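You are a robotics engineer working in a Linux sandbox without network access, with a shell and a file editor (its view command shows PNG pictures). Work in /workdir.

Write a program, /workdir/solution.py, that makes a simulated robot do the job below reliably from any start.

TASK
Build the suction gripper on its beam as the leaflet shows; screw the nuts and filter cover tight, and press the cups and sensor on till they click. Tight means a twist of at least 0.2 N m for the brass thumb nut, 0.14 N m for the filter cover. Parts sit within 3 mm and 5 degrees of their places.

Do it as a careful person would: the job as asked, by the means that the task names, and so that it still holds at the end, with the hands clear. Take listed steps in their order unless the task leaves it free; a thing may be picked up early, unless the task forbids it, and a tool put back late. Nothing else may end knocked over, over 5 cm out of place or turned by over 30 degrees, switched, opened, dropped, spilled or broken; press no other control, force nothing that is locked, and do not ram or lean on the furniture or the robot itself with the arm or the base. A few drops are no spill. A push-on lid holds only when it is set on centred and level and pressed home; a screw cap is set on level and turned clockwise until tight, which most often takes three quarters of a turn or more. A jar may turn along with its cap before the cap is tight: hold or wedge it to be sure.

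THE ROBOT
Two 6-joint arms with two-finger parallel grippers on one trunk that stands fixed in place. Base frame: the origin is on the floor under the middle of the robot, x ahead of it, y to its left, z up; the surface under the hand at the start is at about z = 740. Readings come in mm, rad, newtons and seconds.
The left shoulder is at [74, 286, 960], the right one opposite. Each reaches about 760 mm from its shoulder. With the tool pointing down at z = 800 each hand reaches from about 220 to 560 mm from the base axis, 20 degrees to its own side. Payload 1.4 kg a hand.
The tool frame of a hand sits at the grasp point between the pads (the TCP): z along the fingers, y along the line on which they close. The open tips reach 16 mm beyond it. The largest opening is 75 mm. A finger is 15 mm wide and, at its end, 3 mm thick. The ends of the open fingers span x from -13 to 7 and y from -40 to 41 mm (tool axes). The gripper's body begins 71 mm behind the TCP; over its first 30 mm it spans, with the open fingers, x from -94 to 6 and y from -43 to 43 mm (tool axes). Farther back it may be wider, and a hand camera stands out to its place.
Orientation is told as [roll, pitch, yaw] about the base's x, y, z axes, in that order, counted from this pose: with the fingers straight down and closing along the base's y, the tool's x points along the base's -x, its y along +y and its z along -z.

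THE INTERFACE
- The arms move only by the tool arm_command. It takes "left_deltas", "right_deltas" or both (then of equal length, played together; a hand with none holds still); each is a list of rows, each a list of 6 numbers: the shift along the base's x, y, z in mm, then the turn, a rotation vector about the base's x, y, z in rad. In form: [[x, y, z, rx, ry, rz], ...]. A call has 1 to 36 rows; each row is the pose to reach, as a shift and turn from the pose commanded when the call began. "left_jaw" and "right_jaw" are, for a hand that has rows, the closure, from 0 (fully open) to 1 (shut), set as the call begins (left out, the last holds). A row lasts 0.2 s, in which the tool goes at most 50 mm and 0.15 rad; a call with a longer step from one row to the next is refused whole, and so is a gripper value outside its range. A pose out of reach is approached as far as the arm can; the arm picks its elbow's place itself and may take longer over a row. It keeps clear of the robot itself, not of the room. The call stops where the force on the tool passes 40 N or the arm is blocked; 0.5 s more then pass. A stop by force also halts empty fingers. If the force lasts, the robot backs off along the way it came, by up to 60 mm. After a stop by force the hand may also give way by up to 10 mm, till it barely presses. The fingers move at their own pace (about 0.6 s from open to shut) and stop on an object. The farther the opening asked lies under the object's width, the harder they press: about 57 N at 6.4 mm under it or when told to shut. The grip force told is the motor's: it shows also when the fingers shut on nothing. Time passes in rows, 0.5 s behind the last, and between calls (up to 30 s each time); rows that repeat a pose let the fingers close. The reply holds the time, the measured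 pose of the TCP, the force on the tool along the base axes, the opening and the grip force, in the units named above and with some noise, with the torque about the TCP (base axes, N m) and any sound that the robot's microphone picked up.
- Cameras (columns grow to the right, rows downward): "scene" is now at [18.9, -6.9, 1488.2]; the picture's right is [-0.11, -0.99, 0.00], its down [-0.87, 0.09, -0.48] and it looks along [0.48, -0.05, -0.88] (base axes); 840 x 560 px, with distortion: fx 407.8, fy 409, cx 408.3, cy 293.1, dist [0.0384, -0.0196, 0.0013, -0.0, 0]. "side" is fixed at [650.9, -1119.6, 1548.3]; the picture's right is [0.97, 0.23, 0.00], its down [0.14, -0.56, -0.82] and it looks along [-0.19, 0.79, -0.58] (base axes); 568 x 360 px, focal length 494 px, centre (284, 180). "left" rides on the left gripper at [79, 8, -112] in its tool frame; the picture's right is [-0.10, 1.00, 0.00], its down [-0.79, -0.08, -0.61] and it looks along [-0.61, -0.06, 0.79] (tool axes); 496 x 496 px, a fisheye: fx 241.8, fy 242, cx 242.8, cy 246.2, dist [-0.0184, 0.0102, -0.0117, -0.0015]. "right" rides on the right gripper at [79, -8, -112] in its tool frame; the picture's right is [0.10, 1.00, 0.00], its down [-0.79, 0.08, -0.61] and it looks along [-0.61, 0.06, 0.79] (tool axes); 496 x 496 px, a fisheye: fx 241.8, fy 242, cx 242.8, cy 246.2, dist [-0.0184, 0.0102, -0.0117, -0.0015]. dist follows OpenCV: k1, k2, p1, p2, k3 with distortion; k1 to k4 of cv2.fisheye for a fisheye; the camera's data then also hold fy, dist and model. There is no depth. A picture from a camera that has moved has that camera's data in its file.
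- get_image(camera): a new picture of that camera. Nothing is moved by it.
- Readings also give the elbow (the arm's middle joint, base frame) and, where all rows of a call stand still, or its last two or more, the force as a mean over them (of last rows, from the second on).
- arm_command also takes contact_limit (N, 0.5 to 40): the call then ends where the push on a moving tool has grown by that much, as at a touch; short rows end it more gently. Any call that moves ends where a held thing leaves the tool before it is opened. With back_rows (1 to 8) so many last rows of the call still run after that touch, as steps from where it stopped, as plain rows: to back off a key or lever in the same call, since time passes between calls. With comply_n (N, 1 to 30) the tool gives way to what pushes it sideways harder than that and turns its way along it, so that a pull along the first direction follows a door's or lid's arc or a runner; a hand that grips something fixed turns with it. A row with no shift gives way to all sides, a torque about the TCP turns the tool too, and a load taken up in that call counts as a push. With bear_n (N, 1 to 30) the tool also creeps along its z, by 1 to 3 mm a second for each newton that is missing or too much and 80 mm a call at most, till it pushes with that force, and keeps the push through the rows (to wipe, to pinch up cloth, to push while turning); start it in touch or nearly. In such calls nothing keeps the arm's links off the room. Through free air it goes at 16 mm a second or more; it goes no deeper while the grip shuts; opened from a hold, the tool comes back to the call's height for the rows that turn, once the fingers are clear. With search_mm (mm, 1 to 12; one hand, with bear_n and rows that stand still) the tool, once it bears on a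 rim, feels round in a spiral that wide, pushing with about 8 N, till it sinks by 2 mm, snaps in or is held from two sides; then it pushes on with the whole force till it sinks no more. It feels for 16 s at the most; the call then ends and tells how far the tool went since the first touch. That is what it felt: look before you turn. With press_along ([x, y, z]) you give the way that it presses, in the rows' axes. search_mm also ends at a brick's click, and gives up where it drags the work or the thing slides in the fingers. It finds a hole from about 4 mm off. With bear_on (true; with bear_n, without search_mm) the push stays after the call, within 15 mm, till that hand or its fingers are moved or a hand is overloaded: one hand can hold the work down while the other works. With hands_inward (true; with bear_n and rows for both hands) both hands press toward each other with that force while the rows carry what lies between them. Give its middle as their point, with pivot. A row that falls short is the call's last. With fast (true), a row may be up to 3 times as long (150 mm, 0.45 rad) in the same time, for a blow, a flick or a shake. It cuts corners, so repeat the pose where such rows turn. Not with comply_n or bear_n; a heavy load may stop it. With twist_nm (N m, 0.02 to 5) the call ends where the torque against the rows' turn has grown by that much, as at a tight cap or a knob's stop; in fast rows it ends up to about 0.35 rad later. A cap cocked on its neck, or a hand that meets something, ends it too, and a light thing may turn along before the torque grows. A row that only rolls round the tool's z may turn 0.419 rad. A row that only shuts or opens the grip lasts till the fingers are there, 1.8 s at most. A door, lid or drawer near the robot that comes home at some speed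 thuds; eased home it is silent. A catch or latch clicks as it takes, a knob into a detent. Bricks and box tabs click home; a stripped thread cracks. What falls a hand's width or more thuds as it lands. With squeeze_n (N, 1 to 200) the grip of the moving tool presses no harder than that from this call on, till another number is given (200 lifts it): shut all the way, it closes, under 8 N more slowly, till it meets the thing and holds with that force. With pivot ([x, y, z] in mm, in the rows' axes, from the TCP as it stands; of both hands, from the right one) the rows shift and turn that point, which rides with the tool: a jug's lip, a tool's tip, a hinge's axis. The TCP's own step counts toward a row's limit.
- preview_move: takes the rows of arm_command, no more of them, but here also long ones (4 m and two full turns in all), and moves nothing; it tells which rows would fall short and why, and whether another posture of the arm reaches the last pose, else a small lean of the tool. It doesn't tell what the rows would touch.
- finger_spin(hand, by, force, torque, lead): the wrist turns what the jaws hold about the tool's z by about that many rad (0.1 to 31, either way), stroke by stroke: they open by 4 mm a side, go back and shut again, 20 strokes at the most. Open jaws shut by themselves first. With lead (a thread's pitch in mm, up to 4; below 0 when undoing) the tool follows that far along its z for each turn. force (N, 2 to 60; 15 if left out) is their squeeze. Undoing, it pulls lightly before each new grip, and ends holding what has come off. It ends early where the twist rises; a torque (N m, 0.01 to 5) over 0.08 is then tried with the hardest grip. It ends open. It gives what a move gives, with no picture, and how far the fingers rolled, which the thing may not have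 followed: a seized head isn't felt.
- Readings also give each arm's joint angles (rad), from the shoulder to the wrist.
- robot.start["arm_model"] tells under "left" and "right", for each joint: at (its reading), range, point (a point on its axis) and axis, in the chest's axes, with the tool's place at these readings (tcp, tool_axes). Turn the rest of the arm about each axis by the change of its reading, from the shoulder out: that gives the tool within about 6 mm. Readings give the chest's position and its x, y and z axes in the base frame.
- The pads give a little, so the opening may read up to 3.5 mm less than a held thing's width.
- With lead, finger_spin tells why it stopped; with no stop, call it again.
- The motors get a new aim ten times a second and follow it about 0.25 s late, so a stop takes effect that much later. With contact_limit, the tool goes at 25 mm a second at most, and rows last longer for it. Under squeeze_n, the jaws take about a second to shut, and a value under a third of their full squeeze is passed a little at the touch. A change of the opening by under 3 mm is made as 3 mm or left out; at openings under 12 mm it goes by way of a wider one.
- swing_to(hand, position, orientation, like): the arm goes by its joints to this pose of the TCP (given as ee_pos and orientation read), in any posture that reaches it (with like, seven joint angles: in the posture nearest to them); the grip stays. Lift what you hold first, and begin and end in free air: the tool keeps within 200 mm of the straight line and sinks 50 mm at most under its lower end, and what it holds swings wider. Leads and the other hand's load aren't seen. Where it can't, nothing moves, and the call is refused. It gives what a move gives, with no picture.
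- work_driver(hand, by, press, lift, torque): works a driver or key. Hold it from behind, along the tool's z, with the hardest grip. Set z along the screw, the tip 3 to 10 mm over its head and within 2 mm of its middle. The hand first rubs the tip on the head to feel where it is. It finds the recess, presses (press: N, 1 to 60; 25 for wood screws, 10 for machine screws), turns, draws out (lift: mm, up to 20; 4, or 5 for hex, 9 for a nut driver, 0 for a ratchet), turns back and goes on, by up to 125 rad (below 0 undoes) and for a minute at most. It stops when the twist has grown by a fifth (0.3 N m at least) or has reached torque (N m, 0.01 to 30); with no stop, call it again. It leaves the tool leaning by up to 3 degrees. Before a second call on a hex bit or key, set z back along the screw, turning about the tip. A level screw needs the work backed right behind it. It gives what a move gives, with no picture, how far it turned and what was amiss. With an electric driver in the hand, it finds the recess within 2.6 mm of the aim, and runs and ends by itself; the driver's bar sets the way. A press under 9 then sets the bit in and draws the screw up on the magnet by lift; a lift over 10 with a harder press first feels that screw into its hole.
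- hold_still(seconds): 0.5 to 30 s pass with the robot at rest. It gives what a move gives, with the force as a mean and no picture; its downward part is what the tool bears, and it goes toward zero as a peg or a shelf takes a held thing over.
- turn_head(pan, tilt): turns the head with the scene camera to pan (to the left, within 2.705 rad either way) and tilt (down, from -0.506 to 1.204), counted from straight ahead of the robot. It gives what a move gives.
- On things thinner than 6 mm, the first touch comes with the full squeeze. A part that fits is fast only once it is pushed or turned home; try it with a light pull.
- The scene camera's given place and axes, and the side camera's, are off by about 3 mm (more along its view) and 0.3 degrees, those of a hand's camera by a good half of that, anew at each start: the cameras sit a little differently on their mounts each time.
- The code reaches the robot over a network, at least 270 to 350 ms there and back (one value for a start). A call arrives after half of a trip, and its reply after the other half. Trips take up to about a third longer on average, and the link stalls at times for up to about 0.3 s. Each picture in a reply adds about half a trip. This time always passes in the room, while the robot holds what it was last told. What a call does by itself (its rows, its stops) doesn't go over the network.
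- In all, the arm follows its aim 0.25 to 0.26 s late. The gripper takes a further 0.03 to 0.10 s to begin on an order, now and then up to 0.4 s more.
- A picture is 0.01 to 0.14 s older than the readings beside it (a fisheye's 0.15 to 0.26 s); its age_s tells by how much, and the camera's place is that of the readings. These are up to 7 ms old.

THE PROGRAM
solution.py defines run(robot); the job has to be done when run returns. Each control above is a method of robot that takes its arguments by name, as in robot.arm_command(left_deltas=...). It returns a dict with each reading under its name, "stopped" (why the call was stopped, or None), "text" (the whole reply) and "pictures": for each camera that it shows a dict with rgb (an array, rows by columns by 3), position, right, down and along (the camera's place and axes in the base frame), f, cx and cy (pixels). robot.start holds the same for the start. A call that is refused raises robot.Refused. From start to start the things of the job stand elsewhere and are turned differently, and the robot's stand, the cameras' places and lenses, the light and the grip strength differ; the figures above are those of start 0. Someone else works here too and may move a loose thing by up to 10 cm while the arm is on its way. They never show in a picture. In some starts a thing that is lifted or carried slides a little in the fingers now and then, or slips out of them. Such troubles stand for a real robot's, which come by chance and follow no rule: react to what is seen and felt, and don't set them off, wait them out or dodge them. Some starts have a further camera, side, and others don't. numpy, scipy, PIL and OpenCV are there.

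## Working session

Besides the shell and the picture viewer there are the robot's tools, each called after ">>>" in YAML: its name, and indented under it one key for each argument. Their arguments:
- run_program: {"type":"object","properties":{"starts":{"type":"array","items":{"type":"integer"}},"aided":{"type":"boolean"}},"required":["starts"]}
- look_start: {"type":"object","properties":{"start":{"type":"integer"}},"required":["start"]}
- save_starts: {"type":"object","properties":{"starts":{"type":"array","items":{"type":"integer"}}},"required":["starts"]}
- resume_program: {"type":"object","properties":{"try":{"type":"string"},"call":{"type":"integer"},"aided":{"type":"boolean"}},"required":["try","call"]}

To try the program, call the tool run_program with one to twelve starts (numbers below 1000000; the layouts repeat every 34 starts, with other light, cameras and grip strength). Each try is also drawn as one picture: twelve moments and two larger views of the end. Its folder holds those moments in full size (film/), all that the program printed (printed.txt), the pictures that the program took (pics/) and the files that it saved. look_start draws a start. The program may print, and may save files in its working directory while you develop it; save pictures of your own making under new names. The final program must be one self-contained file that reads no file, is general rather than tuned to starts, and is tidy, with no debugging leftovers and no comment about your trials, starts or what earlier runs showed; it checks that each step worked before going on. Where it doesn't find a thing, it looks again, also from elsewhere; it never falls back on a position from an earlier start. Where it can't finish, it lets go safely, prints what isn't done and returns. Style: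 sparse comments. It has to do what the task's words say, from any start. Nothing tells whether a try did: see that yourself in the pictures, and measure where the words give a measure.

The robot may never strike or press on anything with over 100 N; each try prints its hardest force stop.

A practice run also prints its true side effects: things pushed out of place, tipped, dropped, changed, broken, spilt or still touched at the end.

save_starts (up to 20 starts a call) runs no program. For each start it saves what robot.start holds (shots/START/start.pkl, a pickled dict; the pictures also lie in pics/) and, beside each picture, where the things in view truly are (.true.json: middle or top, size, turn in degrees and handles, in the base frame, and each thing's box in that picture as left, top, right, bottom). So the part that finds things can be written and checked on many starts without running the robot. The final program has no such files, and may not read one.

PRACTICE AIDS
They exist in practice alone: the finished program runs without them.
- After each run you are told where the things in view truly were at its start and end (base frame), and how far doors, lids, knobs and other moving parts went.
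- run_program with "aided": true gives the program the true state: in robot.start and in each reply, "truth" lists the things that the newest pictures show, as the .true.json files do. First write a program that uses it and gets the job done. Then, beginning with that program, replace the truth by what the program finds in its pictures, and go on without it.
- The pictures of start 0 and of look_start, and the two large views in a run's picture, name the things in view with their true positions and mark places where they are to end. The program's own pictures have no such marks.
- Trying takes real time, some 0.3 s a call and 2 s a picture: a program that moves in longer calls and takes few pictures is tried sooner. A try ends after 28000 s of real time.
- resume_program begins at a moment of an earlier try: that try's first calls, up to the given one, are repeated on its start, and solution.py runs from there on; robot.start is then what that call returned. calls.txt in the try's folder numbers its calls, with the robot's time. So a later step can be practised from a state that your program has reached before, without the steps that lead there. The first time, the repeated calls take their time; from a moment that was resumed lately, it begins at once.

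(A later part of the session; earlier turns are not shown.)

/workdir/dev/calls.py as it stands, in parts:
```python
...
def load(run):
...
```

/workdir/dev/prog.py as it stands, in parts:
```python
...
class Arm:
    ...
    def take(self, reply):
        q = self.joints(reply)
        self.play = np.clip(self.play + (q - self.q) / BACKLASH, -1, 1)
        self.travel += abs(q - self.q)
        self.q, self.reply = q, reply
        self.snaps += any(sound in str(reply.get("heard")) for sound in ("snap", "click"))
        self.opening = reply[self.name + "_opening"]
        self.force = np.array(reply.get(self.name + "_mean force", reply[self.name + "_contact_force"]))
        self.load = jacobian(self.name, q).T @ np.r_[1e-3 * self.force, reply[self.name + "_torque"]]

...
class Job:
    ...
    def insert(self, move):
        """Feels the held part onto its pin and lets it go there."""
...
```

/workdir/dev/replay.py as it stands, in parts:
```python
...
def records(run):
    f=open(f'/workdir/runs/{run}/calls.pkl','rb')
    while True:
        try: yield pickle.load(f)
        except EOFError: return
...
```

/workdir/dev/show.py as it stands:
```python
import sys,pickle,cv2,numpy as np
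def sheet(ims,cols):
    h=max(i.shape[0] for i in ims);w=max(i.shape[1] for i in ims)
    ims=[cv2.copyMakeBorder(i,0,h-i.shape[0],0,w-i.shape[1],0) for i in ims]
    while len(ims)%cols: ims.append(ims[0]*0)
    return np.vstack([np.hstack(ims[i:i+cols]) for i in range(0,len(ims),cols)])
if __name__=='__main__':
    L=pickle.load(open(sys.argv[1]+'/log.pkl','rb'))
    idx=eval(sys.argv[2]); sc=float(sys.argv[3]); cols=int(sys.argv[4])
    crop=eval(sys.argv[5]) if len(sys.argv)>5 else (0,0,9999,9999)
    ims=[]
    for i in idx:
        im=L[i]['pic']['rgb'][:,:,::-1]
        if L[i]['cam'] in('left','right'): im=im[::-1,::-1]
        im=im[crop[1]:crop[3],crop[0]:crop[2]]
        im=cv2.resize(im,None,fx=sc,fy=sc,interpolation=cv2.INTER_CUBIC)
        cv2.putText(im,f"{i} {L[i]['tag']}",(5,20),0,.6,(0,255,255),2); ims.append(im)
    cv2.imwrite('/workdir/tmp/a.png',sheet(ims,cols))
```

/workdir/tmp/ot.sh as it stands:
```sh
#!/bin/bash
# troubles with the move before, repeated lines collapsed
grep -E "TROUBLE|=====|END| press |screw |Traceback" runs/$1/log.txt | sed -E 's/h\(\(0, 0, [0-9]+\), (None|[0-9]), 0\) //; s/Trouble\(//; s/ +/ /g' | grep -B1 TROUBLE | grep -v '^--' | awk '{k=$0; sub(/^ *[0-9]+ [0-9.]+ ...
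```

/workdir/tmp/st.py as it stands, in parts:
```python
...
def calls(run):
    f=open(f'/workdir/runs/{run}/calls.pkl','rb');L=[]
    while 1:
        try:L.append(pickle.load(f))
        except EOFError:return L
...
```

```bash
cd /workdir; for n in 0 10 11 12 13 20 27 ; do echo "#### $n"; tmp/ot.sh 038_start$n 120 | head -44; done
```

```text
#### 0
 105 228.3 ===== 0.4 cross arm at [310. 79.] tilt 0 right o38 pick(93,20) -> SEAT [ 494. -158.] (0,20)
 110 242.0 TROUBLE 'a part nearby has been moved')
 112 247.8 ===== 0.4 cross arm at [308. 82.] tilt 0 right o38 pick(93,20) -> SEAT [ 494. -158.] (0,20)
 116 253.0 TROUBLE 'a part nearby has been moved')
 142 301.8 ===== 8.0 cup at [423. 112.] tilt 76 left o39 pick(54,-5) -> [367.5 -10. ] (-45,55)
 145 316.9 TROUBLE 'a part nearby has been moved')
 147 321.5 ===== 8.0 cup at [423. 112.] tilt 76 left o39 pick(54,-5) -> [362.5 -10. ] (-45,55)
 158 344.4 TROUBLE 'the hand does not get to the cup')
 160 348.1 ===== 8.0 cup at [423. 112.] tilt 76 left o39 pick(54,-5) -> [362.5 -10. ] (-45,55)
 181 391.6 TROUBLE 'the cup is not where it was')
 183 396.6 ===== 1.6 cross arm at [340. 312.] tilt 0 left o38 pick(90,20) -> SEAT [493. 119.] (0,20)
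 185 403.9 TROUBLE 'a part nearby has been moved')
 471 1178.5 ===== 0.7 nut at [620. 380.] tilt 0 left o42 pick(7,30) -> SEAT [493. -66.] (-38,30)
 476 1187.7 TROUBLE 'a part nearby has been moved')
 866 2099.9 ===== 1.0 cup at [414. 27.] tilt 0 left o39 pick(-7,30) -> SEAT [549. 27.] (-30,30)
 881 2132.1 TROUBLE 'the left hand met something')
 884 2135.8 ===== unload 3.3 cup at [413. 25.] tilt 2 left o37 pick(-6,30) -> [385. 212.5] (-15,30)
 885 2140.6 TROUBLE 'the left hand met something')
 888 2144.3 ===== unload 3.1 cup at [412. 25.] tilt 3 left o37 pick(-6,25) -> [385. 212.5] (-15,25)
 889 2149.2 TROUBLE 'the left hand met something')
 892 2152.9 ===== unload 3.1 cup at [412. 25.] tilt 3 left o37 pick(-5,25) -> [385. 212.5] (-15,25)
 893 2157.8 TROUBLE 'the left hand met something')
 896 2161.5 ===== unload 3.1 cup at [412. 26.] tilt 3 left o37 pick(-5,25) -> [385. 212.5] (-15,25)
 897 2166.5 TROUBLE 'the left hand met something')
 900 2170.4 ===== unload 3.1 cup at [410. 26.] tilt 4 left o37 pick(-5,25) -> [385. 212.5] (-15,25)
 901 2181.5 TROUBLE 'the left hand met something')
 904 2185.2 ===== unload 3.1 cup at [409. 27.] tilt 4 left o37 pick(-4,25) -> [385. 212.5] (-15,25)
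 905 2196.3 TROUBLE 'the left hand met something')
 908 2200.0 ===== unload 3.1 cup at [410. 27.] tilt 5 left o37 pick(-4,25) -> [385. 212.5] (-15,25)
 909 2211.1 TROUBLE 'the left hand met something')
 912 2214.8 ===== unload 3.1 cup at [409. 27.] tilt 5 left o37 pick(-4,25) -> [385. 212.5] (-15,25)
 913 2226.0 TROUBLE 'the left hand met something')
 916 2229.7 ===== unload 3.1 cup at [409. 27.] tilt 5 left o37 pick(-4,25) -> [385. 212.5] (-15,25)
 917 2240.5 TROUBLE 'the left hand met something')
 920 2244.2 ===== unload 3.1 cup at [409. 27.] tilt 6 left o37 pick(-4,25) -> [385. 212.5] (-15,25)
 921 2254.7 TROUBLE 'the left hand met something')
 924 2258.4 ===== unload 3.1 cup at [408. 28.] tilt 6 left o37 pick(-3,20) -> [385. 212.5] (-15,20)
 925 2268.4 TROUBLE 'the left hand met something')
 928 2272.1 ===== unload 3.1 cup at [407. 28.] tilt 6 left o37 pick(-3,20) -> [385. 212.5] (-15,20)
 929 2282.5 TROUBLE 'the left hand met something')
 932 2286.2 ===== unload 3.1 cup at [407. 27.] tilt 6 left o37 pick(-3,20) -> [385. 212.5] (-15,20)
 933 2296.3 TROUBLE 'the left hand met something')
 936 2300.1 ===== unload 3.1 cup at [407. 28.] tilt 7 left o37 pick(-3,20) -> [385. 212.5] (-15,20)
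 937 2309.5 TROUBLE 'the left hand met something')
#### 10
 273 632.6 ===== 0.1 nut at [519. 349.] tilt 0 left o42 pick(7,20) -> SEAT [445. 118.] (-22,20)
 275 637.6 TROUBLE 'the nut is not where it was')
 374 921.1 ===== 4.8 nut at [197. 108.] tilt 0 left o42 pick(-30,-5) -> [287.5 -12.5] (-60,-5)
 377 928.9 TROUBLE 'the nut is not where it was')
 392 967.8 ===== 5.0 nut at [196. 104.] tilt 0 right o42 pick(157,45) -> SEAT [ 446. -160.] (22,45)
 398 989.5 TROUBLE 'the right arm fell short')
#### 11
 752 1836.6 ===== 0.3 cup at [419. -92.] tilt 0 left o39 pick(-52,25) -> SEAT [551. 71.] (-22,25)
 800 1912.3 TROUBLE 'the cup has turned in the fingers')
 803 1916.9 TROUBLE 'no place for the cup')
#### 12
 81 177.3 ===== 4.9 filter at [520. -40.] tilt 0 right o32 pick(97,35) -> [ 427.5 -390. ] (-15,35)
 86 189.5 TROUBLE 'the filter is not where it was')
 95 213.8 ===== 0.4 cross arm at [329. 98.] tilt 0 right o38 pick(60,20) -> SEAT [ 442. -108.] (0,20)
 97 221.5 TROUBLE 'a part nearby has been moved')
 144 312.2 ===== 0.6 cross arm at [359. 429.] tilt 0 left o38 pick(-8,15) -> SEAT [441. 77.] (0,15)
 146 317.8 TROUBLE 'a part nearby has been moved')
 184 405.4 ===== 6.4 filter at [521. -39.] tilt 0 right o32 pick(90,35) -> [ 427.5 -390. ] (-15,35)
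 189 419.1 TROUBLE 'the filter is not where it was')
 270 585.8 ===== 0.1 nut at [343. 220.] tilt 0 left o42 pick(-15,20) -> SEAT [441. 169.] (-22,20)
 284 611.6 TROUBLE 'the nut is not in the fingers')
 898 2213.7 press cup left [-15. 30.]
 923 2265.7 TROUBLE 'the cup did not click')
 944 2303.7 ===== 0.1 cup at [ 556. -303.] tilt 0 right o39 pick(0,20) -> SEAT [498. -16.] (30,20)
 974 2364.2 TROUBLE 'the cup is not in the fingers')
1048 2496.1 ===== 0.2 cup at [224. 73.] tilt 0 left o39 pick(-82,20) -> SEAT [498. 77.] (-30,20)
1053 2507.5 TROUBLE 'the left arm fell short')
1055 2511.3 ===== 0.9 cup at [223. 73.] tilt 0 left o39 pick(-98,25) -> SEAT [498. 77.] (-30,25)
1059 2518.3 TROUBLE 'the cup is not where it was')
1284 2887.4 press cup left [-45. 30.]
1303 2923.9 TROUBLE 'no cup can be reached')
#### 13
 699 1748.1 ===== 4.0 nut at [539. 162.] tilt 0 left o42 pick(52,35) -> SEAT [601. 77.] (-22,35)
 706 1766.2 TROUBLE 'the left hand met something')
 708 1769.9 ===== 10.3 nut at [539. 163.] tilt 0 left o42 pick(-128,-5) -> [455. 287.5] (0,-5)
 714 1787.6 TROUBLE 'the left hand met something')
 716 1791.3 ===== 10.3 nut at [539. 163.] tilt 0 left o42 pick(-128,-5) -> [455. 287.5] (0,-5)
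 732 1822.3 TROUBLE 'the nut is not in the fingers')
 740 1841.4 TROUBLE 'no nut can be reached')
#### 20
 290 682.8 ===== 0.3 nut at [358. 79.] tilt 0 left o42 pick(-22,20) -> SEAT [445. 75.] (-30,20)
 294 694.0 TROUBLE 'a part nearby has been moved')
 396 982.7 ===== 1.4 nut at [227. 254.] tilt 0 left o42 pick(-60,5) -> SEAT [445. 168.] (-22,5)
 402 994.1 TROUBLE 'the left arm fell short')
 683 1729.0 ===== 0.1 cup at [549. 120.] tilt 0 left o39 pick(-22,20) -> SEAT [501. 167.] (-15,20)
 688 1742.6 TROUBLE 'the cup is not where it was')
 904 2099.7 press cup left [-37.5 30. ]
 928 2154.6 TROUBLE 'the cup did not click')
 947 2188.9 ===== 0.2 cup at [ 295. -285.] tilt 0 right o39 pick(22,15) -> SEAT [ 388. -110.] (30,15)
 998 2272.0 TROUBLE 'the cup does not sit on its seat')
1172 2638.9 press cup left [-22.5 30. ]
1245 2784.3 TROUBLE 'no cup can be reached')
#### 27
 133 267.8 ===== 0.6 cross arm at [287. 41.] tilt 0 right o38 pick(103,20) -> SEAT [ 490. -159.] (-0,20)
 135 274.9 TROUBLE 'a part nearby has been moved')
 315 707.7 ===== 0.1 nut at [607. 321.] tilt 0 left o42 pick(0,20) -> SEAT [491. 26.] (-30,20)
 319 714.4 TROUBLE 'the nut is not where it was')
 730 1797.6 ===== 0.7 cup at [426. -98.] tilt 0 right o39 pick(75,25) -> SEAT [547. -67.] (22,25)
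 735 1812.0 TROUBLE 'a part nearby has been moved')
 880 2046.1 ===== 8.0 cup at [ 439. -349.] tilt 84 right o39 pick(-13,-15) -> [305. 40.] (60,55)
 899 2084.7 TROUBLE 'the cup is not in the fingers')
 907 2105.7 ===== 16.4 cup at [264. -35.] tilt 180 right o39 pick(15,-20) -> [ 450. -355.] (-15,55)
 909 2115.9 TROUBLE 'a part nearby has been moved')
1256 2658.7 ===== 8.5 cup at [385. -15.] tilt 75 left o32 pick(-86,55) -> [302.5 42.5] (-45,-10)
1260 2671.9 TROUBLE 'no room for the fingers at the cup')
1262 2676.2 ===== 8.8 cup at [386. -22.] tilt 75 right o39 pick(94,-10) -> [302.5 42.5] (60,55)
1267 2694.6 TROUBLE 'no room for the fingers at the cup')
1269 2698.8 ===== 9.1 cup at [387. -17.] tilt 75 right o39 pick(94,-5) -> [302.5 42.5] (60,55)
1285 2729.7 TROUBLE 'the cup is not where it was')
1342 2838.2 press cup left [-37.5 30. ]
1369 2891.4 TROUBLE 'the cup does not sit on its seat')
1511 3199.9 ===== 0.1 cup at [303. 45.] tilt 0 left o39 pick(-45,20) -> SEAT [435. 26.] (-38,20)
1541 3248.0 TROUBLE 'the cup has turned in the fingers')
1544 3251.6 TROUBLE 'no place for the cup')
```

```bash
cd /workdir; cat dev/replay.py; ls dev dev/x; cat dev/hooks.py 2>/dev/null | head -120
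```

```text
"""replay(run, n) yields (call index, arm, reply) for each hand picture of a recorded run"""
import sys;sys.path.insert(0,'/workdir/dev')
from prog import *
class Stub:
    def __init__(s,start): s.start=start;s.next=None
    def get_image(s,camera): return s.next
def records(run):
    f=open(f'/workdir/runs/{run}/calls.pkl','rb')
    while True:
        try: yield pickle.load(f)
        except EOFError: return
def replay(run,n):
    it=records(run);start=next(it)[2];robot=Stub(start);job=Job(robot)
    score,beam=find_beam(View(start['pictures']['scene']));job.world=World(beam)
    for a in job.arms:
        s,seat=a.seat_camera(View(start['pictures'][a.name]));a.seat=seat if s>.35 else a.seat
    def gen():
        for i,(name,kw,r) in enumerate(it,1):
            if i>n: return
            for a in job.arms:
                if a.name+'_deltas' in kw: a.take(r)
            if name=='get_image' and kw['camera'] in SIDE:
                robot.next=r;yield i,job.arms[list(SIDE).index(kw['camera'])],r
    return job,gen()
dev:
__pycache__
ba.py
builds
calls.py
cam.py
data.py
ex.py
hook.py
kin.py
lib.py
loc.py
mock.py
mod.py
plot.py
prog.py
refine.py
replay.py
rv.py
show.py
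sv.py
top.py
vis.py
x

dev/x:
full.py
x1.py
x2.py
x3.py
```

```bash
cd /workdir; cat dev/hook.py; cat dev/x/full.py; cat dev/sv.py; cat > tmp/t0.py <<'E'
import sys;sys.path.insert(0,'/workdir/dev')
from replay import *
for i,(n,kw,r) in enumerate(records('038_start4')):
    if i in (0,3,4,5): print(i,n,{k:(v if k!='pictures' and k!='text' else '..') for k,v in r.items() if k in('truth','t')})
    if i>5: break
E
python3 tmp/t0.py | cut -c1-900
```

```text
# ======== development hook
import pickle,sys,time
np.set_printoptions(precision=2,suppress=True,linewidth=200)
LOG=open('log.txt','a',buffering=1) if os.path.basename(os.getcwd())[:3].isdigit() else sys.stdout
class Tap:
    def __init__(s,robot,n=0):
        s.r=robot;s.start=robot.start;s.Refused=robot.Refused;s.n=n;s.t=0;s.truth=robot.start.get('truth');s.f=open('calls.pkl','wb')
        pickle.dump(('start',{},dict(robot.start)),s.f)
    def __getattr__(s,name):
        if name.startswith('__'): raise AttributeError(name)
        def call(**kw):
            r=getattr(s.r,name)(**kw);s.n+=1;s.t=r.get('t',s.t);s.truth=r.get('truth',s.truth)
            pickle.dump((name,kw,dict(r)),s.f);s.f.flush()
            extra=[f'{k}={v}' for k,v in r.items() if v is not None and not k.startswith(('left_','right_','chest','head')) and 'joints allow' not in k and k not in('t','text','pictures','truth','stops so far')]
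            if extra and name!='get_image': note('   !',*extra)
            return r
        return call
    def __reduce__(s): return (int,())
TAP=[None]
def note(*a):
    t=TAP[0];print(f'{t.n:4d} {t.t:6.1f}' if t else '',*[np.round(x,2) if isinstance(x,(float,np.ndarray)) else x for x in a],file=LOG)
def overlay(view,bodies,others=(),k=2):
    im=cv2.resize((255*np.clip(view.image[:,:,::-1]/255.,0,1)**.9).astype(np.uint8),None,fx=k,fy=k,interpolation=cv2.INTER_CUBIC)
    for b in bodies:
        P,G,g,w=view.outline([b],[o for o in list(bodies)+list(others) if o is not b])
        if not len(P): continue
        uv,n=view.lens.across(inv(view.C),P,G);d,q=match(view.image,uv,n,g,2.5)
        for u,a,c in zip(uv,d,q): cv2.circle(im,tuple(np.round(k*(u+.5)-.5).astype(int)),1 if k>2 else 0,(0,255,0) if c>0 and abs(a)<.7 else (0,255,255) if c>0 else (0,0,255),-1)
    return im[::-1,::-1].copy() if view.lens.fisheye else im
def snap(tag,view,bodies=(),others=()):
    os.makedirs('v',exist_ok=True);im=view.image;view.image=np.clip(im,0,400).astype(np.float16)
    pickle.dump((view,[b.T for b in bodies],[b.shape for b in bodies],[Body(b.shape,b.T) for b in others]),open(f'v/{TAP[0].n:04d}_{tag.replace(" ","_")}.pkl','wb'));view.image=im
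def deg(x): return np.r_[x[:3],np.degrees(x[3:])]
def guarded(robot):
    import traceback
    try: run(robot)
    except Exception as e:
        traceback.print_exc(file=LOG);print('EXC',repr(e)[:200])
NAMES={'blue cross arm':'cross arm','white filter element':'filter','brass thumb nut':'nut','red suction cup':'cup'}
RESUME=None
def tap(robot):
    TAP[0]=Tap(robot);return TAP[0]
def restored(job):
    if not RESUME: return job
    j,n=pickle.load(open('/workdir/runs/'+RESUME,'rb'));j.robot=job.robot;job.robot.n=n;j.begin=lambda:None
    for a in j.arms: a.robot=job.robot
    for p in j.world.loose+j.world.seats: p.shape=SHAPES[p.kind]
    return j
def checkpoint(job,shaken):
    if shaken: return
    job.__dict__.pop('begin',None);os.makedirs('ck',exist_ok=True)
    pickle.dump((job,TAP[0].n),open(f'ck/{TAP[0].n}.pkl','wb'));note('checkpoint','cpu',round(time.process_time()))
def true_of(b):
    T=[t for t in TAP[0].truth or [] if norm(np.array(t['centre'][:2])-b.centre[:2])<15 and NAMES.get(t['name'])==b.kind]
    return [(t['centre'],t['tilt'],t['yaw'],t['foot_top_z']) for t in T]
def describe(m): return f"{m.cost:5.1f} {m.part.kind:9s} at {m.part.centre[:2].round()} tilt {np.degrees(tilt_of(m.part.T)):.0f} {m.hold.arm.name} h{m.hold.handle.point,m.hold.handle.axis,m.hold.handle.lift} o{m.hold.opening:.0f} pick({np.degrees(wrap(m.heading)):.0f},{np.degrees(m.lean):.0f}) -> {'SEAT '+str(m.seat.p[:2].round()) if m.seat else m.spot} ({np.degrees(wrap(m.end_heading)):.0f},{np.degrees(m.end_lean):.0f})"
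def probe_note(job,move): pass
def my_start():
    b=os.path.basename(os.getcwd());return int(b.split('start')[1].split('_')[0]) if 'start' in b else int(os.environ.get('START',0))

T0=time.time();_ck=checkpoint
def checkpoint(job,shaken):
    _ck(job,shaken)
    if time.time()-T0>85*60: note('END by time');raise Trouble('time')
"""sv.py RUN "glob,glob" [k] [cols] [crop around first body, px] : overlays of saved views -> tmp/a.png"""
import sys,glob;sys.path.insert(0,'/workdir/dev')
from prog import *
from show import sheet
k=float(sys.argv[3]) if len(sys.argv)>3 else 2;cols=int(sys.argv[4]) if len(sys.argv)>4 else 3;crop=int(sys.argv[5]) if len(sys.argv)>5 else 0
ims=[]
for f in sorted(sum((glob.glob(f'/workdir/runs/{sys.argv[1]}/v/{g}.pkl') for g in sys.argv[2].split(',')),[])):
    v,Ts,shapes,others=pickle.load(open(f,'rb'));v.image=v.image.astype(np.float32);B=[Body(s[0],T,s[1]) if isinstance(s,tuple) else Body(s,T) for s,T in zip(shapes,Ts)]
    im=overlay(v,B if len(sys.argv)<7 else [],[o for o in others if all(norm(o.p-b.p)>1e-6 for b in B)],k)
    if crop:
        u=v.project(apply(B[0].T,B[0].shape.centre));u=(v.lens.size-1-u if v.lens.fisheye else u)
        im=cv2.getRectSubPix(im,(int(2*crop*k),int(2*crop*k)),tuple(float(x) for x in k*u))
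    cv2.putText(im,f.split('/')[-1][:-4],(5,18),0,.6,(0,255,255),2);ims.append(im)
cv2.imwrite('/workdir/tmp/a.png',sheet(ims,cols))
0 start {'t': 0.0, 'truth': [{'name': 'blue cross arm', 'centre': [331.0, 90.0, 763.0], 'size': [22.0, 140.0, 47.0], 'yaw': 11.0, 'tilt': 0, 'foot_top_z': [740.0, 787.0]}, {'name': 'blue cross arm', 'centre': [472.0, -75.0, 763.0], 'size': [22.0, 140.0, 47.0], 'yaw': 2.0, 'tilt': 0, 'foot_top_z': [740.0, 787.0]}, {'name': 'blue cross arm', 'centre': [411.0, 380.0, 763.0], 'size': [22.0, 140.0, 47.0], 'yaw': 89.0, 'tilt': 0, 'foot_top_z': [740.0, 787.0]}, {'name': 'blue cross arm', 'centre': [368.0, 270.0, 763.0], 'size': [22.0, 140.0, 47.0], 'yaw': 8.0, 'tilt': 0, 'foot_top_z': [740.0, 787.0]}, {'name': 'white filter element', 'centre': [536.0, -279.0, 748.0], 'size': [16.0, 15.0, 22.0], 'yaw': -7.0, 'tilt': 90, 'foot_top_z': [740.0, 755.0]}, {'name': 'brass thumb nut', 'centre': [405.0, -25.0, 747.0], 'size': [26.0, 24.0, 14.0], 'yaw': -76.0, 'tilt': 0, 'foot_top_z': [740.0, 754.0]}, {'
3 get_image {'truth': [{'name': 'blue cross arm', 'centre': [331.0, 90.0, 763.0], 'size': [22.0, 140.0, 47.0], 'yaw': 11.0, 'tilt': 0, 'foot_top_z': [740.0, 787.0]}, {'name': 'blue cross arm', 'centre': [472.0, -75.0, 763.0], 'size': [22.0, 140.0, 47.0], 'yaw': 2.0, 'tilt': 0, 'foot_top_z': [740.0, 787.0]}, {'name': 'blue cross arm', 'centre': [411.0, 380.0, 763.0], 'size': [22.0, 140.0, 47.0], 'yaw': 89.0, 'tilt': 0, 'foot_top_z': [740.0, 787.0]}, {'name': 'blue cross arm', 'centre': [368.0, 270.0, 763.0], 'size': [22.0, 140.0, 47.0], 'yaw': 8.0, 'tilt': 0, 'foot_top_z': [740.0, 787.0]}, {'name': 'white filter element', 'centre': [536.0, -279.0, 748.0], 'size': [16.0, 15.0, 22.0], 'yaw': -7.0, 'tilt': 90, 'foot_top_z': [740.0, 755.0]}, {'name': 'brass thumb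 nut', 'centre': [405.0, -25.0, 747.0], 'size': [26.0, 24.0, 14.0], 'yaw': -76.0, 'tilt': 0, 'foot_top_z': [740.0, 754.0]}, {'name':
4 arm_command {'t': 10.5, 'truth': [{'name': 'blue cross arm', 'centre': [331.0, 90.0, 763.0], 'size': [22.0, 140.0, 47.0], 'yaw': 11.0, 'tilt': 0, 'foot_top_z': [740.0, 787.0]}, {'name': 'blue cross arm', 'centre': [472.0, -75.0, 763.0], 'size': [22.0, 140.0, 47.0], 'yaw': 2.0, 'tilt': 0, 'foot_top_z': [740.0, 787.0]}, {'name': 'blue cross arm', 'centre': [411.0, 380.0, 763.0], 'size': [22.0, 140.0, 47.0], 'yaw': 89.0, 'tilt': 0, 'foot_top_z': [740.0, 787.0]}, {'name': 'blue cross arm', 'centre': [368.0, 270.0, 763.0], 'size': [22.0, 140.0, 47.0], 'yaw': 8.0, 'tilt': 0, 'foot_top_z': [740.0, 787.0]}, {'name': 'white filter element', 'centre': [536.0, -279.0, 748.0], 'size': [16.0, 15.0, 22.0], 'yaw': -7.0, 'tilt': 90, 'foot_top_z': [740.0, 755.0]}, {'name': 'brass thumb nut', 'centre': [405.0, -25.0, 747.0], 'size': [26.0, 24.0, 14.0], 'yaw': -76.0, 'tilt': 0, 'foot_top_z': [740.0, 754.
5 get_image {'truth': [{'name': 'blue cross arm', 'centre': [331.0, 90.0, 763.0], 'size': [22.0, 140.0, 47.0], 'yaw': 11.0, 'tilt': 0, 'foot_top_z': [740.0, 787.0]}, {'name': 'blue cross arm', 'centre': [472.0, -75.0, 763.0], 'size': [22.0, 140.0, 47.0], 'yaw': 2.0, 'tilt': 0, 'foot_top_z': [740.0, 787.0]}, {'name': 'blue cross arm', 'centre': [411.0, 380.0, 763.0], 'size': [22.0, 140.0, 47.0], 'yaw': 89.0, 'tilt': 0, 'foot_top_z': [740.0, 787.0]}, {'name': 'blue cross arm', 'centre': [368.0, 270.0, 763.0], 'size': [22.0, 140.0, 47.0], 'yaw': 8.0, 'tilt': 0, 'foot_top_z': [740.0, 787.0]}, {'name': 'white filter element', 'centre': [536.0, -279.0, 748.0], 'size': [16.0, 15.0, 22.0], 'yaw': -7.0, 'tilt': 90, 'foot_top_z': [740.0, 755.0]}, {'name': 'brass thumb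 nut', 'centre': [405.0, -25.0, 747.0], 'size': [26.0, 24.0, 14.0], 'yaw': -76.0, 'tilt': 0, 'foot_top_z': [740.0, 754.0]}, {'name':
```

```bash
cd /workdir; cat > dev/digest.py <<'E'
"""digest.py RUNPREFIX : small copies of calls.pkl without pictures"""
import sys,glob,os,pickle
def records(run):
    f=open(f'/workdir/runs/{run}/calls.pkl','rb')
    while True:
        try: yield pickle.load(f)
        except (EOFError,pickle.UnpicklingError): return
def lite(run):
    p=f'/workdir/runs/{run}/lite.pkl'
    if not os.path.exists(p):
        pickle.dump([(n,kw,{k:v for k,v in r.items() if k!='pictures'}) for n,kw,r in records(run)],open(p,'wb'))
    return pickle.load(open(p,'rb'))
if __name__=='__main__':
    for d in sorted(glob.glob(f'/workdir/runs/{sys.argv[1]}*')):
        if os.path.exists(d+'/calls.pkl'): print(d,len(lite(os.path.basename(d))))
E
time python3 dev/digest.py 038; du -sh runs/038_start4/*; python3 - <<'E'
import sys;sys.path.insert(0,'/workdir/dev')
from digest import *
L=lite('038_start4')
print([len(r.get('truth',[])) for n,kw,r in L[:200:5]])
print([ (t['name'][:12],t['centre']) for t in L[0][2]['truth']])
print(L[0][2]['truth'][0].keys())
E
```

```text
/workdir/runs/038_start0 990
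/workdir/runs/038_start1 1404
/workdir/runs/038_start10 416
/workdir/runs/038_start11 882
/workdir/runs/038_start12 1925
/workdir/runs/038_start13 1145
/workdir/runs/038_start2 1144
/workdir/runs/038_start20 2507
/workdir/runs/038_start27 1602
/workdir/runs/038_start4 2069
/workdir/runs/038_start7 2062
/workdir/runs/038_start8 2527
311M	runs/038_start4/calls.pkl
52K	runs/038_start4/calls.txt
37M	runs/038_start4/ck
2.5M	runs/038_start4/film
1.2M	runs/038_start4/film.png
8.5M	runs/038_start4/lite.pkl
132K	runs/038_start4/log.txt
4.0K	runs/038_start4/printed.txt
4.0K	runs/038_start4/solution.py
788M	runs/038_start4/v
[16, 16, 16, 16, 16, 16, 16, 16, 16, 16, 16, 16, 16, 16, 16, 16, 16, 16, 16, 16, 16, 16, 16, 16, 16, 16, 16, 16, 16, 16, 16, 16, 16, 16, 16, 16, 16, 16, 16, 16]
[('blue cross a', [331.0, 90.0, 763.0]), ('blue cross a', [472.0, -75.0, 763.0]), ('blue cross a', [411.0, 380.0, 763.0]), ('blue cross a', [368.0, 270.0, 763.0]), ('white filter', [536.0, -279.0, 748.0]), ('brass thumb ', [405.0, -25.0, 747.0]), ('red suction ', [649.0, -170.0, 751.0]), ('red suction ', [298.0, -268.0, 751.0]), ('brass thumb ', [545.0, 405.0, 747.0]), ('red suction ', [386.0, -391.0, 751.0]), ('red suction ', [386.0, 40.0, 751.0]), ('brass thumb ', [427.0, 253.0, 747.0]), ('red suction ', [439.0, -288.0, 751.0]), ('red suction ', [464.0, -232.0, 751.0]), ('brass thumb ', [439.0, 322.0, 747.0]), ('red suction ', [466.0, 116.0, 751.0])]
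dict_keys(['name', 'centre', 'size', 'yaw', 'tilt', 'foot_top_z'])
real	0m6.335s
user	0m3.524s
sys	0m2.011s
```

```bash
cd /workdir; cat > dev/events.py <<'E'
"""events.py RUN.. : things that moved while no hand was carrying them"""
import sys,re,numpy as np
sys.path.insert(0,'/workdir/dev')
from digest import lite
from scipy.optimize import linear_sum_assignment
for run in sys.argv[1:]:
    L=lite(run);print('##',run)
    last=None;pos={'left':np.zeros(3),'right':np.zeros(3)};op={'left':75,'right':75};ev=[]
    for i,(n,kw,r) in enumerate(L):
        prev=dict(pos);pop=dict(op)
        for h in pos:
            if h+'_ee_pos' in r: pos[h]=np.array(r[h+'_ee_pos']);op[h]=r[h+'_opening']
        T=r.get('truth')
        if not T: continue
        if last:
            C=np.array([[np.linalg.norm(np.subtract(a['centre'],b['centre']))**.5+1e4*(a['name']!=b['name']) for b in T] for a in last])
            for a,b in zip(*linear_sum_assignment(C)):
                A,B=last[a],T[b]
                if C[a,b]>1e3: continue
                d=C[a,b]**2
                if d>3 or abs(A['tilt']-B['tilt'])>12:
                    da=min(np.linalg.norm(prev[h]-A['centre']) for h in pos);db=min(np.linalg.norm(pos[h]-B['centre']) for h in pos)
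                    lim=75 if 'arm' in A['name'] else 38
                    if da<lim and db<lim: continue
                    ev.append(f"{i:5d} {A['name'][-9:]:9s} {np.int32(A['centre'])} t{A['tilt']} -> {np.int32(B['centre'])} t{B['tilt']}  hand {da:.0f}->{db:.0f}")
        last=T
    print('\n'.join(ev[:int(__import__('os').environ.get('N',14))]),len(ev))
E
python3 dev/events.py 038_start0 038_start1 038_start2 038_start4
```

```text
## 038_start0
  115 ction cup [359  77 751] t0 -> [421 104 751] t0  hand 85->117
  728 thumb nut [ 493 -161  803] t1 -> [ 496 -161  804] t4  hand 67->60
  730 cross arm [495 116 799] t4 -> [492 116 798] t0  hand 285->288
  730 thumb nut [ 496 -161  804] t4 -> [ 493 -161  803] t0  hand 69->76
  730 thumb nut [496  23 804] t4 -> [493  23 803] t0  hand 195->198
  730 thumb nut [496 116 804] t4 -> [493 116 803] t0  hand 284->287
  730 thumb nut [496 -69 804] t4 -> [493 -69 803] t0  hand 114->119
  778 thumb nut [ 496 -161  804] t4 -> [ 493 -161  803] t0  hand 288->291
  778 thumb nut [496  23 804] t4 -> [493  23 803] t0  hand 116->119
  778 thumb nut [496 116 804] t4 -> [493 116 803] t0  hand 63->65
  778 ction cup [ 553 -162  823] t4 -> [ 549 -162  825] t0  hand 283->286
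  778 thumb nut [496 -69 804] t4 -> [493 -69 803] t0  hand 199->203
  860 ction cup [ 549 -161  825] t0 -> [ 552 -162  823] t3  hand 97->99
  860 ction cup [548 116 825] t0 -> [552 116 823] t3  hand 185->185 28
## 038_start1
  195 thumb nut [459 430 747] t0 -> [374 469 747] t0  hand 88->213 1
## 038_start2
  112 ction cup [ 660 -107  751] t0 -> [ 658 -179  751] t0  hand 304->97 1
## 038_start4
  680 cross arm [545  23 799] t4 -> [542  23 798] t0  hand 198->202
  680 thumb nut [ 546 -162  804] t4 -> [ 543 -162  803] t0  hand 65->70
  680 thumb nut [546 -69 804] t4 -> [543 -69 803] t0  hand 114->119
  680 thumb nut [546 116 804] t4 -> [543 116 803] t0  hand 287->289
  680 thumb nut [546  23 804] t4 -> [543  23 803] t0  hand 197->200
  725 thumb nut [ 543 -162  803] t1 -> [ 546 -162  804] t4  hand 289->287
  725 ction cup [ 600 -162  825] t1 -> [ 603 -162  823] t4  hand 282->280
  725 thumb nut [543 -69 803] t1 -> [546 -69 804] t4  hand 199->198
  725 thumb nut [543 116 803] t1 -> [546 116 804] t4  hand 65->66
  725 thumb nut [543  23 803] t1 -> [546  23 804] t4  hand 116->115
  726 cross arm [ 546 -162  799] t4 -> [ 543 -162  798] t0  hand 288->290
  726 cross arm [545  23 799] t4 -> [542  23 798] t0  hand 118->123
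  726 thumb nut [ 546 -162  804] t4 -> [ 543 -162  803] t0  hand 287->289
  726 ction cup [ 603 -162  823] t4 -> [ 599 -162  825] t0  hand 280->282 230
```

```bash
cd /workdir; sed -i "s/                    if da<lim and db<lim: continue/                    if (da<lim and db<lim) or (A['centre'][2]>790 and d<6): continue/" dev/events.py; N=12 python3 dev/events.py 038_start0 038_start4 038_start7 038_start8 038_start10 038_start11 038_start12 038_start13 038_start20 038_start27
```

```text
## 038_start0
  115 ction cup [359  77 751] t0 -> [421 104 751] t0  hand 85->117 1
## 038_start4
 1045 ction cup [ 595 -162  830] t4 -> [ 599 -162  825] t0  hand 117->128
 1045 ction cup [595 -71 830] t4 -> [599 -71 825] t0  hand 150->161
 1045 ction cup [595  24 830] t4 -> [599  24 825] t0  hand 222->231
 1089 ction cup [ 595 -162  830] t4 -> [ 600 -162  825] t0  hand 143->152
 1089 ction cup [595 -71 830] t4 -> [599 -71 825] t0  hand 114->127
 1089 ction cup [595  24 830] t4 -> [599  24 825] t0  hand 152->164
 1137 ction cup [ 595 -162  830] t4 -> [ 600 -162  825] t0  hand 214->216
 1137 ction cup [595 -71 830] t4 -> [599 -71 825] t0  hand 145->151
 1137 ction cup [595  24 830] t4 -> [599  24 825] t0  hand 115->126
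 1150 ction cup [487 -69 825] t0 -> [491 -68 830] t4  hand 194->190
 1150 ction cup [487  23 825] t0 -> [491  23 830] t4  hand 113->107
 1150 ction cup [ 488 -162  825] t0 -> [ 492 -162  830] t4  hand 284->281 37
## 038_start7
  925 thumb nut [524  28 803] t0 -> [354  28 753] t67  hand 27->204
  926 thumb nut [354  28 753] t67 -> [313  12 747] t180  hand 204->241 2
## 038_start8
  188 cross arm [590 166 801] t7 -> [499 170 847] t3  hand 91->65
  188 cross arm [659 146 794] t6 -> [409 178 765] t3  hand 62->145
  193 cross arm [501 169 804] t3 -> [533 153 751] t90  hand 63->135
  728 thumb nut [585  81 808] t53 -> [577  73 805] t27  hand 318->32
  816 thumb nut [564  79 803] t0 -> [486  17 747] t0  hand 35->155
 1224 ction cup [647 166 825] t1 -> [647 166 751] t0  hand 4->77
 1285 ction cup [648 166 824] t2 -> [639 146 751] t180  hand 2->78
 1354 ction cup [647 166 826] t1 -> [647 166 774] t0  hand 4->53
 1941 ction cup [ 643 -114  842] t3 -> [ 636 -149  750] t79  hand 23->119 9
## 038_start10
  274 thumb nut [519 348 747] t0 -> [462 420 747] t0  hand 356->108 1
## 038_start11
 0
## 038_start12
 1058 ction cup [226  71 751] t0 -> [280  70 751] t0  hand 80->80
 1177 ction cup [495 166 830] t4 -> [499 166 825] t0  hand 313->308
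 1177 ction cup [495  74 830] t4 -> [499  74 825] t0  hand 230->225
 1177 ction cup [495 -17 830] t4 -> [499 -17 825] t0  hand 159->154
 1177 ction cup [ 495 -111  830] t4 -> [ 499 -111  825] t0  hand 119->116
 1234 ction cup [495 166 830] t4 -> [499 166 825] t0  hand 152->160
 1234 ction cup [495  74 830] t4 -> [499  74 825] t0  hand 120->134
 1234 ction cup [495 -17 830] t4 -> [499 -17 825] t0  hand 150->164
 1234 ction cup [ 495 -111  830] t4 -> [ 499 -111  825] t0  hand 220->231
 1301 ction cup [495 166 830] t4 -> [499 166 825] t0  hand 222->224
 1301 ction cup [495  74 830] t4 -> [499  74 825] t0  hand 153->160
 1301 ction cup [495 -17 830] t4 -> [499 -17 825] t0  hand 120->133 13
## 038_start13
  729 thumb nut [529 157 747] t1 -> [558 188 749] t29  hand 15->138 1
## 038_start20
  405 thumb nut [225 250 747] t0 -> [231 253 747] t0  hand 19->44
  687 ction cup [549 119 751] t0 -> [511  46 751] t0  hand 102->101
  920 ction cup [495 -19 830] t4 -> [499 -19 825] t0  hand 152->165
  920 ction cup [495  75 830] t4 -> [499  75 825] t0  hand 122->135
  920 ction cup [495 165 830] t4 -> [499 165 825] t0  hand 153->161
  945 ction cup [495 -19 830] t4 -> [499 -19 825] t0  hand 151->165
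  945 ction cup [495  75 830] t4 -> [499  75 825] t0  hand 124->136
  945 ction cup [495 165 830] t4 -> [499 165 825] t0  hand 158->163 8
## 038_start27
  317 thumb nut [611 321 747] t0 -> [590 288 747] t0  hand 66->75
  318 thumb nut [590 288 747] t0 -> [564 247 747] t0  hand 75->87
  902 ction cup [311  39 812] t155 -> [267 -37 751] t180  hand 11->149
 1171 ction cup [ 545 -160  830] t4 -> [ 549 -160  825] t0  hand 148->159
 1171 ction cup [545 -68 830] t4 -> [549 -68 825] t0  hand 124->134
 1171 ction cup [545 117 830] t4 -> [549 117 825] t0  hand 232->233
 1254 ction cup [ 545 -160  830] t4 -> [ 550 -160  825] t0  hand 295->304
 1254 ction cup [545 -68 830] t4 -> [549 -68 825] t0  hand 214->225 8
```

```bash
cd /workdir; L(){ awk -v a=$2 -v b=$3 '$1>=a && $1<=b' runs/038_start$1/log.txt | grep -vE " look |checkpoint" | sed -E 's/ +/ /g' | cut -c1-${4:-170}; }; L 7 366 416 | grep -E "twirl|hover|examine|measure|TROUBLE|closed"; echo; L 1 575 736 | grep -E "twirl|hover|examine|measure|TROUBLE|====|closed" | tail -24; echo; L 8 539 586 | grep -E "twirl|hover|examine|measure|TROUBLE|====|closed"; declare -f L > tmp/L.sh
```

```text
 366 827.2 measure nut 0.61 108 [ 0.19 0.23 -0.09 0.45 -0.04 0.01]
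 373 840.5 closed 23.6 27.1 [([346.0, 303.0, 747.0], 0, -73.0, [740.0, 754.0])]
 385 860.8 hover [0.88 0. ] [ 1.22 -0.1 13.88] [-0.59 0.16] [([542.0, 25.0, 819.0], 0, -103.0, [812.0, 826.0])]
 386 865.5 twirl nut [-0.11 1.86 11.18] [ 5.84 -1.71 0.4 ] 23.6
 394 876.9 hover [2.12 0. ] [ 2.78 0.13 13.96] [-0.1 0.16] [([542.0, 24.0, 819.0], 1, -103.0, [811.0, 826.0])]
 395 881.6 twirl nut [-0.47 -1.22 9.55] [7.43 0.13 1.4 ] 23.6
 404 894.5 hover [-0.62 0. ] [-0.04 0.16 14.76] [ 0. -0.35] [([540.0, 26.0, 819.0], 0, -102.0, [812.0, 826.0])]
 405 899.2 twirl nut [-6.91 0.34 7.54] [ 6.13 0.19 -0.5 ] 23.6
 409 904.5 measure nut 0.06 106 [-0.01 0.04 4.92 -0.18 -0.06 -0. ]
 415 917.7 examine nut 0.09 [-0.39 -0.54 1.32 1.27 -0.99 0. ]
 415 917.7 TROUBLE Trouble('the nut does not sit on its seat')

 575 1422.5 ===== 4.0 nut at [737. 351.] tilt 0 left h((0, 0, 13), None, 0) o42 pick(7,50) -> SEAT [594. 78.] (-22,50)
 583 1437.3 closed 23.8 27.0 [([734.0, 342.0, 747.0], 0, -168.0, [740.0, 754.0])]
 598 1462.8 hover [0.62 0. ] [-0.26 0.02 13.94] [-0.52 0.45] [([594.0, 74.0, 816.0], 1, 161.0, [809.0, 824.0])]
 599 1467.6 twirl nut [-2.02 3.21 9.37] [ 5.52 0.01 -0.9 ] 23.8
 603 1473.2 measure nut 0.71 101 [ 0.08 0.26 5.99 -0.67 -0.79 0. ]
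 606 1479.1 measure nut 0.7 106 [ 0.1 0.26 6.1 -0.17 -0.68 -0. ]
 614 1501.4 measure nut 0.62 108 [-0.06 0.24 6.15 1.49 -0.36 -0.01]
 621 1523.8 measure nut 0.63 109 [-0.1 0.28 5.54 2.34 0.19 -0.02]
 628 1545.3 measure nut 0.67 103 [-0.07 0.32 4.96 2.82 0.54 -0.03]
 641 1595.0 measure nut 0.62 99 [-0.1 0.37 3.56 3.14 0.69 -0.03]
 654 1645.5 measure nut 0.68 102 [-0.14 0.44 2.48 2.73 0.76 -0.03]
 667 1693.9 measure nut 0.67 105 [-0.18 0.51 1.3 2.45 0.75 -0.04]
 677 1739.4 ! stopped=stopped in row 9 (left hand): the torque grew by the amount asked; the commanded pose is now the measured one stopped in row 9 (left hand)=the torqu
 680 1742.3 measure nut 0.66 104 [-0.24 0.5 0.66 2.85 0.87 -0.04]
 698 1772.3 measure nut 0.69 106 [-0.27 0.56 0.56 2.59 0.27 -0.02]
 698 1772.3 ===== 4.7 nut at [378. 478.] tilt 0 left h((0, 0, 13), None, 0) o42 pick(90,50) -> SEAT [593. -14.] (-30,50)
 705 1788.7 closed 24.4 28.2 [([374.0, 469.0, 747.0], 0, 150.0, [740.0, 754.0])]
 720 1823.5 hover [0.62 0. ] [-6.78 -0.1 6.8 ] [2.26 0.02] [([584.0, -15.0, 810.0], 4, 30.0, [802.0, 819.0])]
 721 1828.2 twirl nut [-7.19 -0.83 6.59] [-0.59 -1.38 3.3 ] 24.4
 725 1833.8 measure nut 0.23 86 [-0.1 -0.11 3.21 0.39 -0.52 0. ]
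 729 1846.5 measure nut 0.06 108 [-0.13 -0.04 5.89 -0.18 -0.71 0. ]
 736 1864.3 examine nut 0.08 [-0.52 -0.11 3.33 -0.41 -1.08 0. ]
 736 1864.3 TROUBLE Trouble('the nut does not sit on its seat')

 539 1320.5 measure nut 0.74 107 [-0.34 0.69 0.17 1.54 0.69 -0.02]
 539 1320.5 ===== 0.9 nut at [478. 392.] tilt 0 left h((0, 0, 13), None, 0) o42 pick(15,30) -> SEAT [591. 79.] (-22,30)
 546 1333.5 closed 23.5 26.3 [([480.0, 385.0, 747.0], 0, 18.0, [740.0, 754.0])]
 558 1352.7 hover [1. 0.] [ 1.37 0.03 14.67] [0.73 0.24] [([592.0, 75.0, 819.0], 1, -20.0, [811.0, 826.0])]
 559 1357.3 twirl nut [-2.68 2.56 9.97] [7.76 0.08 1.7 ] 23.5
 566 1367.3 hover [2.38 0. ] [ 2.66 0.14 15.26] [-0.25 0.23] [([593.0, 74.0, 819.0], 2, -19.0, [812.0, 827.0])]
 567 1372.0 twirl nut [-0.98 -0.08 10.14] [ 7.04 -0.01 0.9 ] 23.5
 574 1382.0 hover [-0.5 0. ] [-0.22 -0. 15.07] [-0.06 -0.14] [([591.0, 74.0, 821.0], 2, -20.0, [814.0, 829.0])]
 575 1386.7 twirl nut [-4.39 -0.05 9.2 ] [ 7.01 -0.45 2.3 ] 23.5
 579 1391.9 measure nut 0.05 101 [ 0.03 0.01 6.64 -0.03 0.06 0. ]
 585 1404.0 examine nut 0.08 [ 0.06 -0.38 0.72 0.21 0.17 -0. ]
 585 1404.0 TROUBLE Trouble('the nut does not sit on its seat')
```

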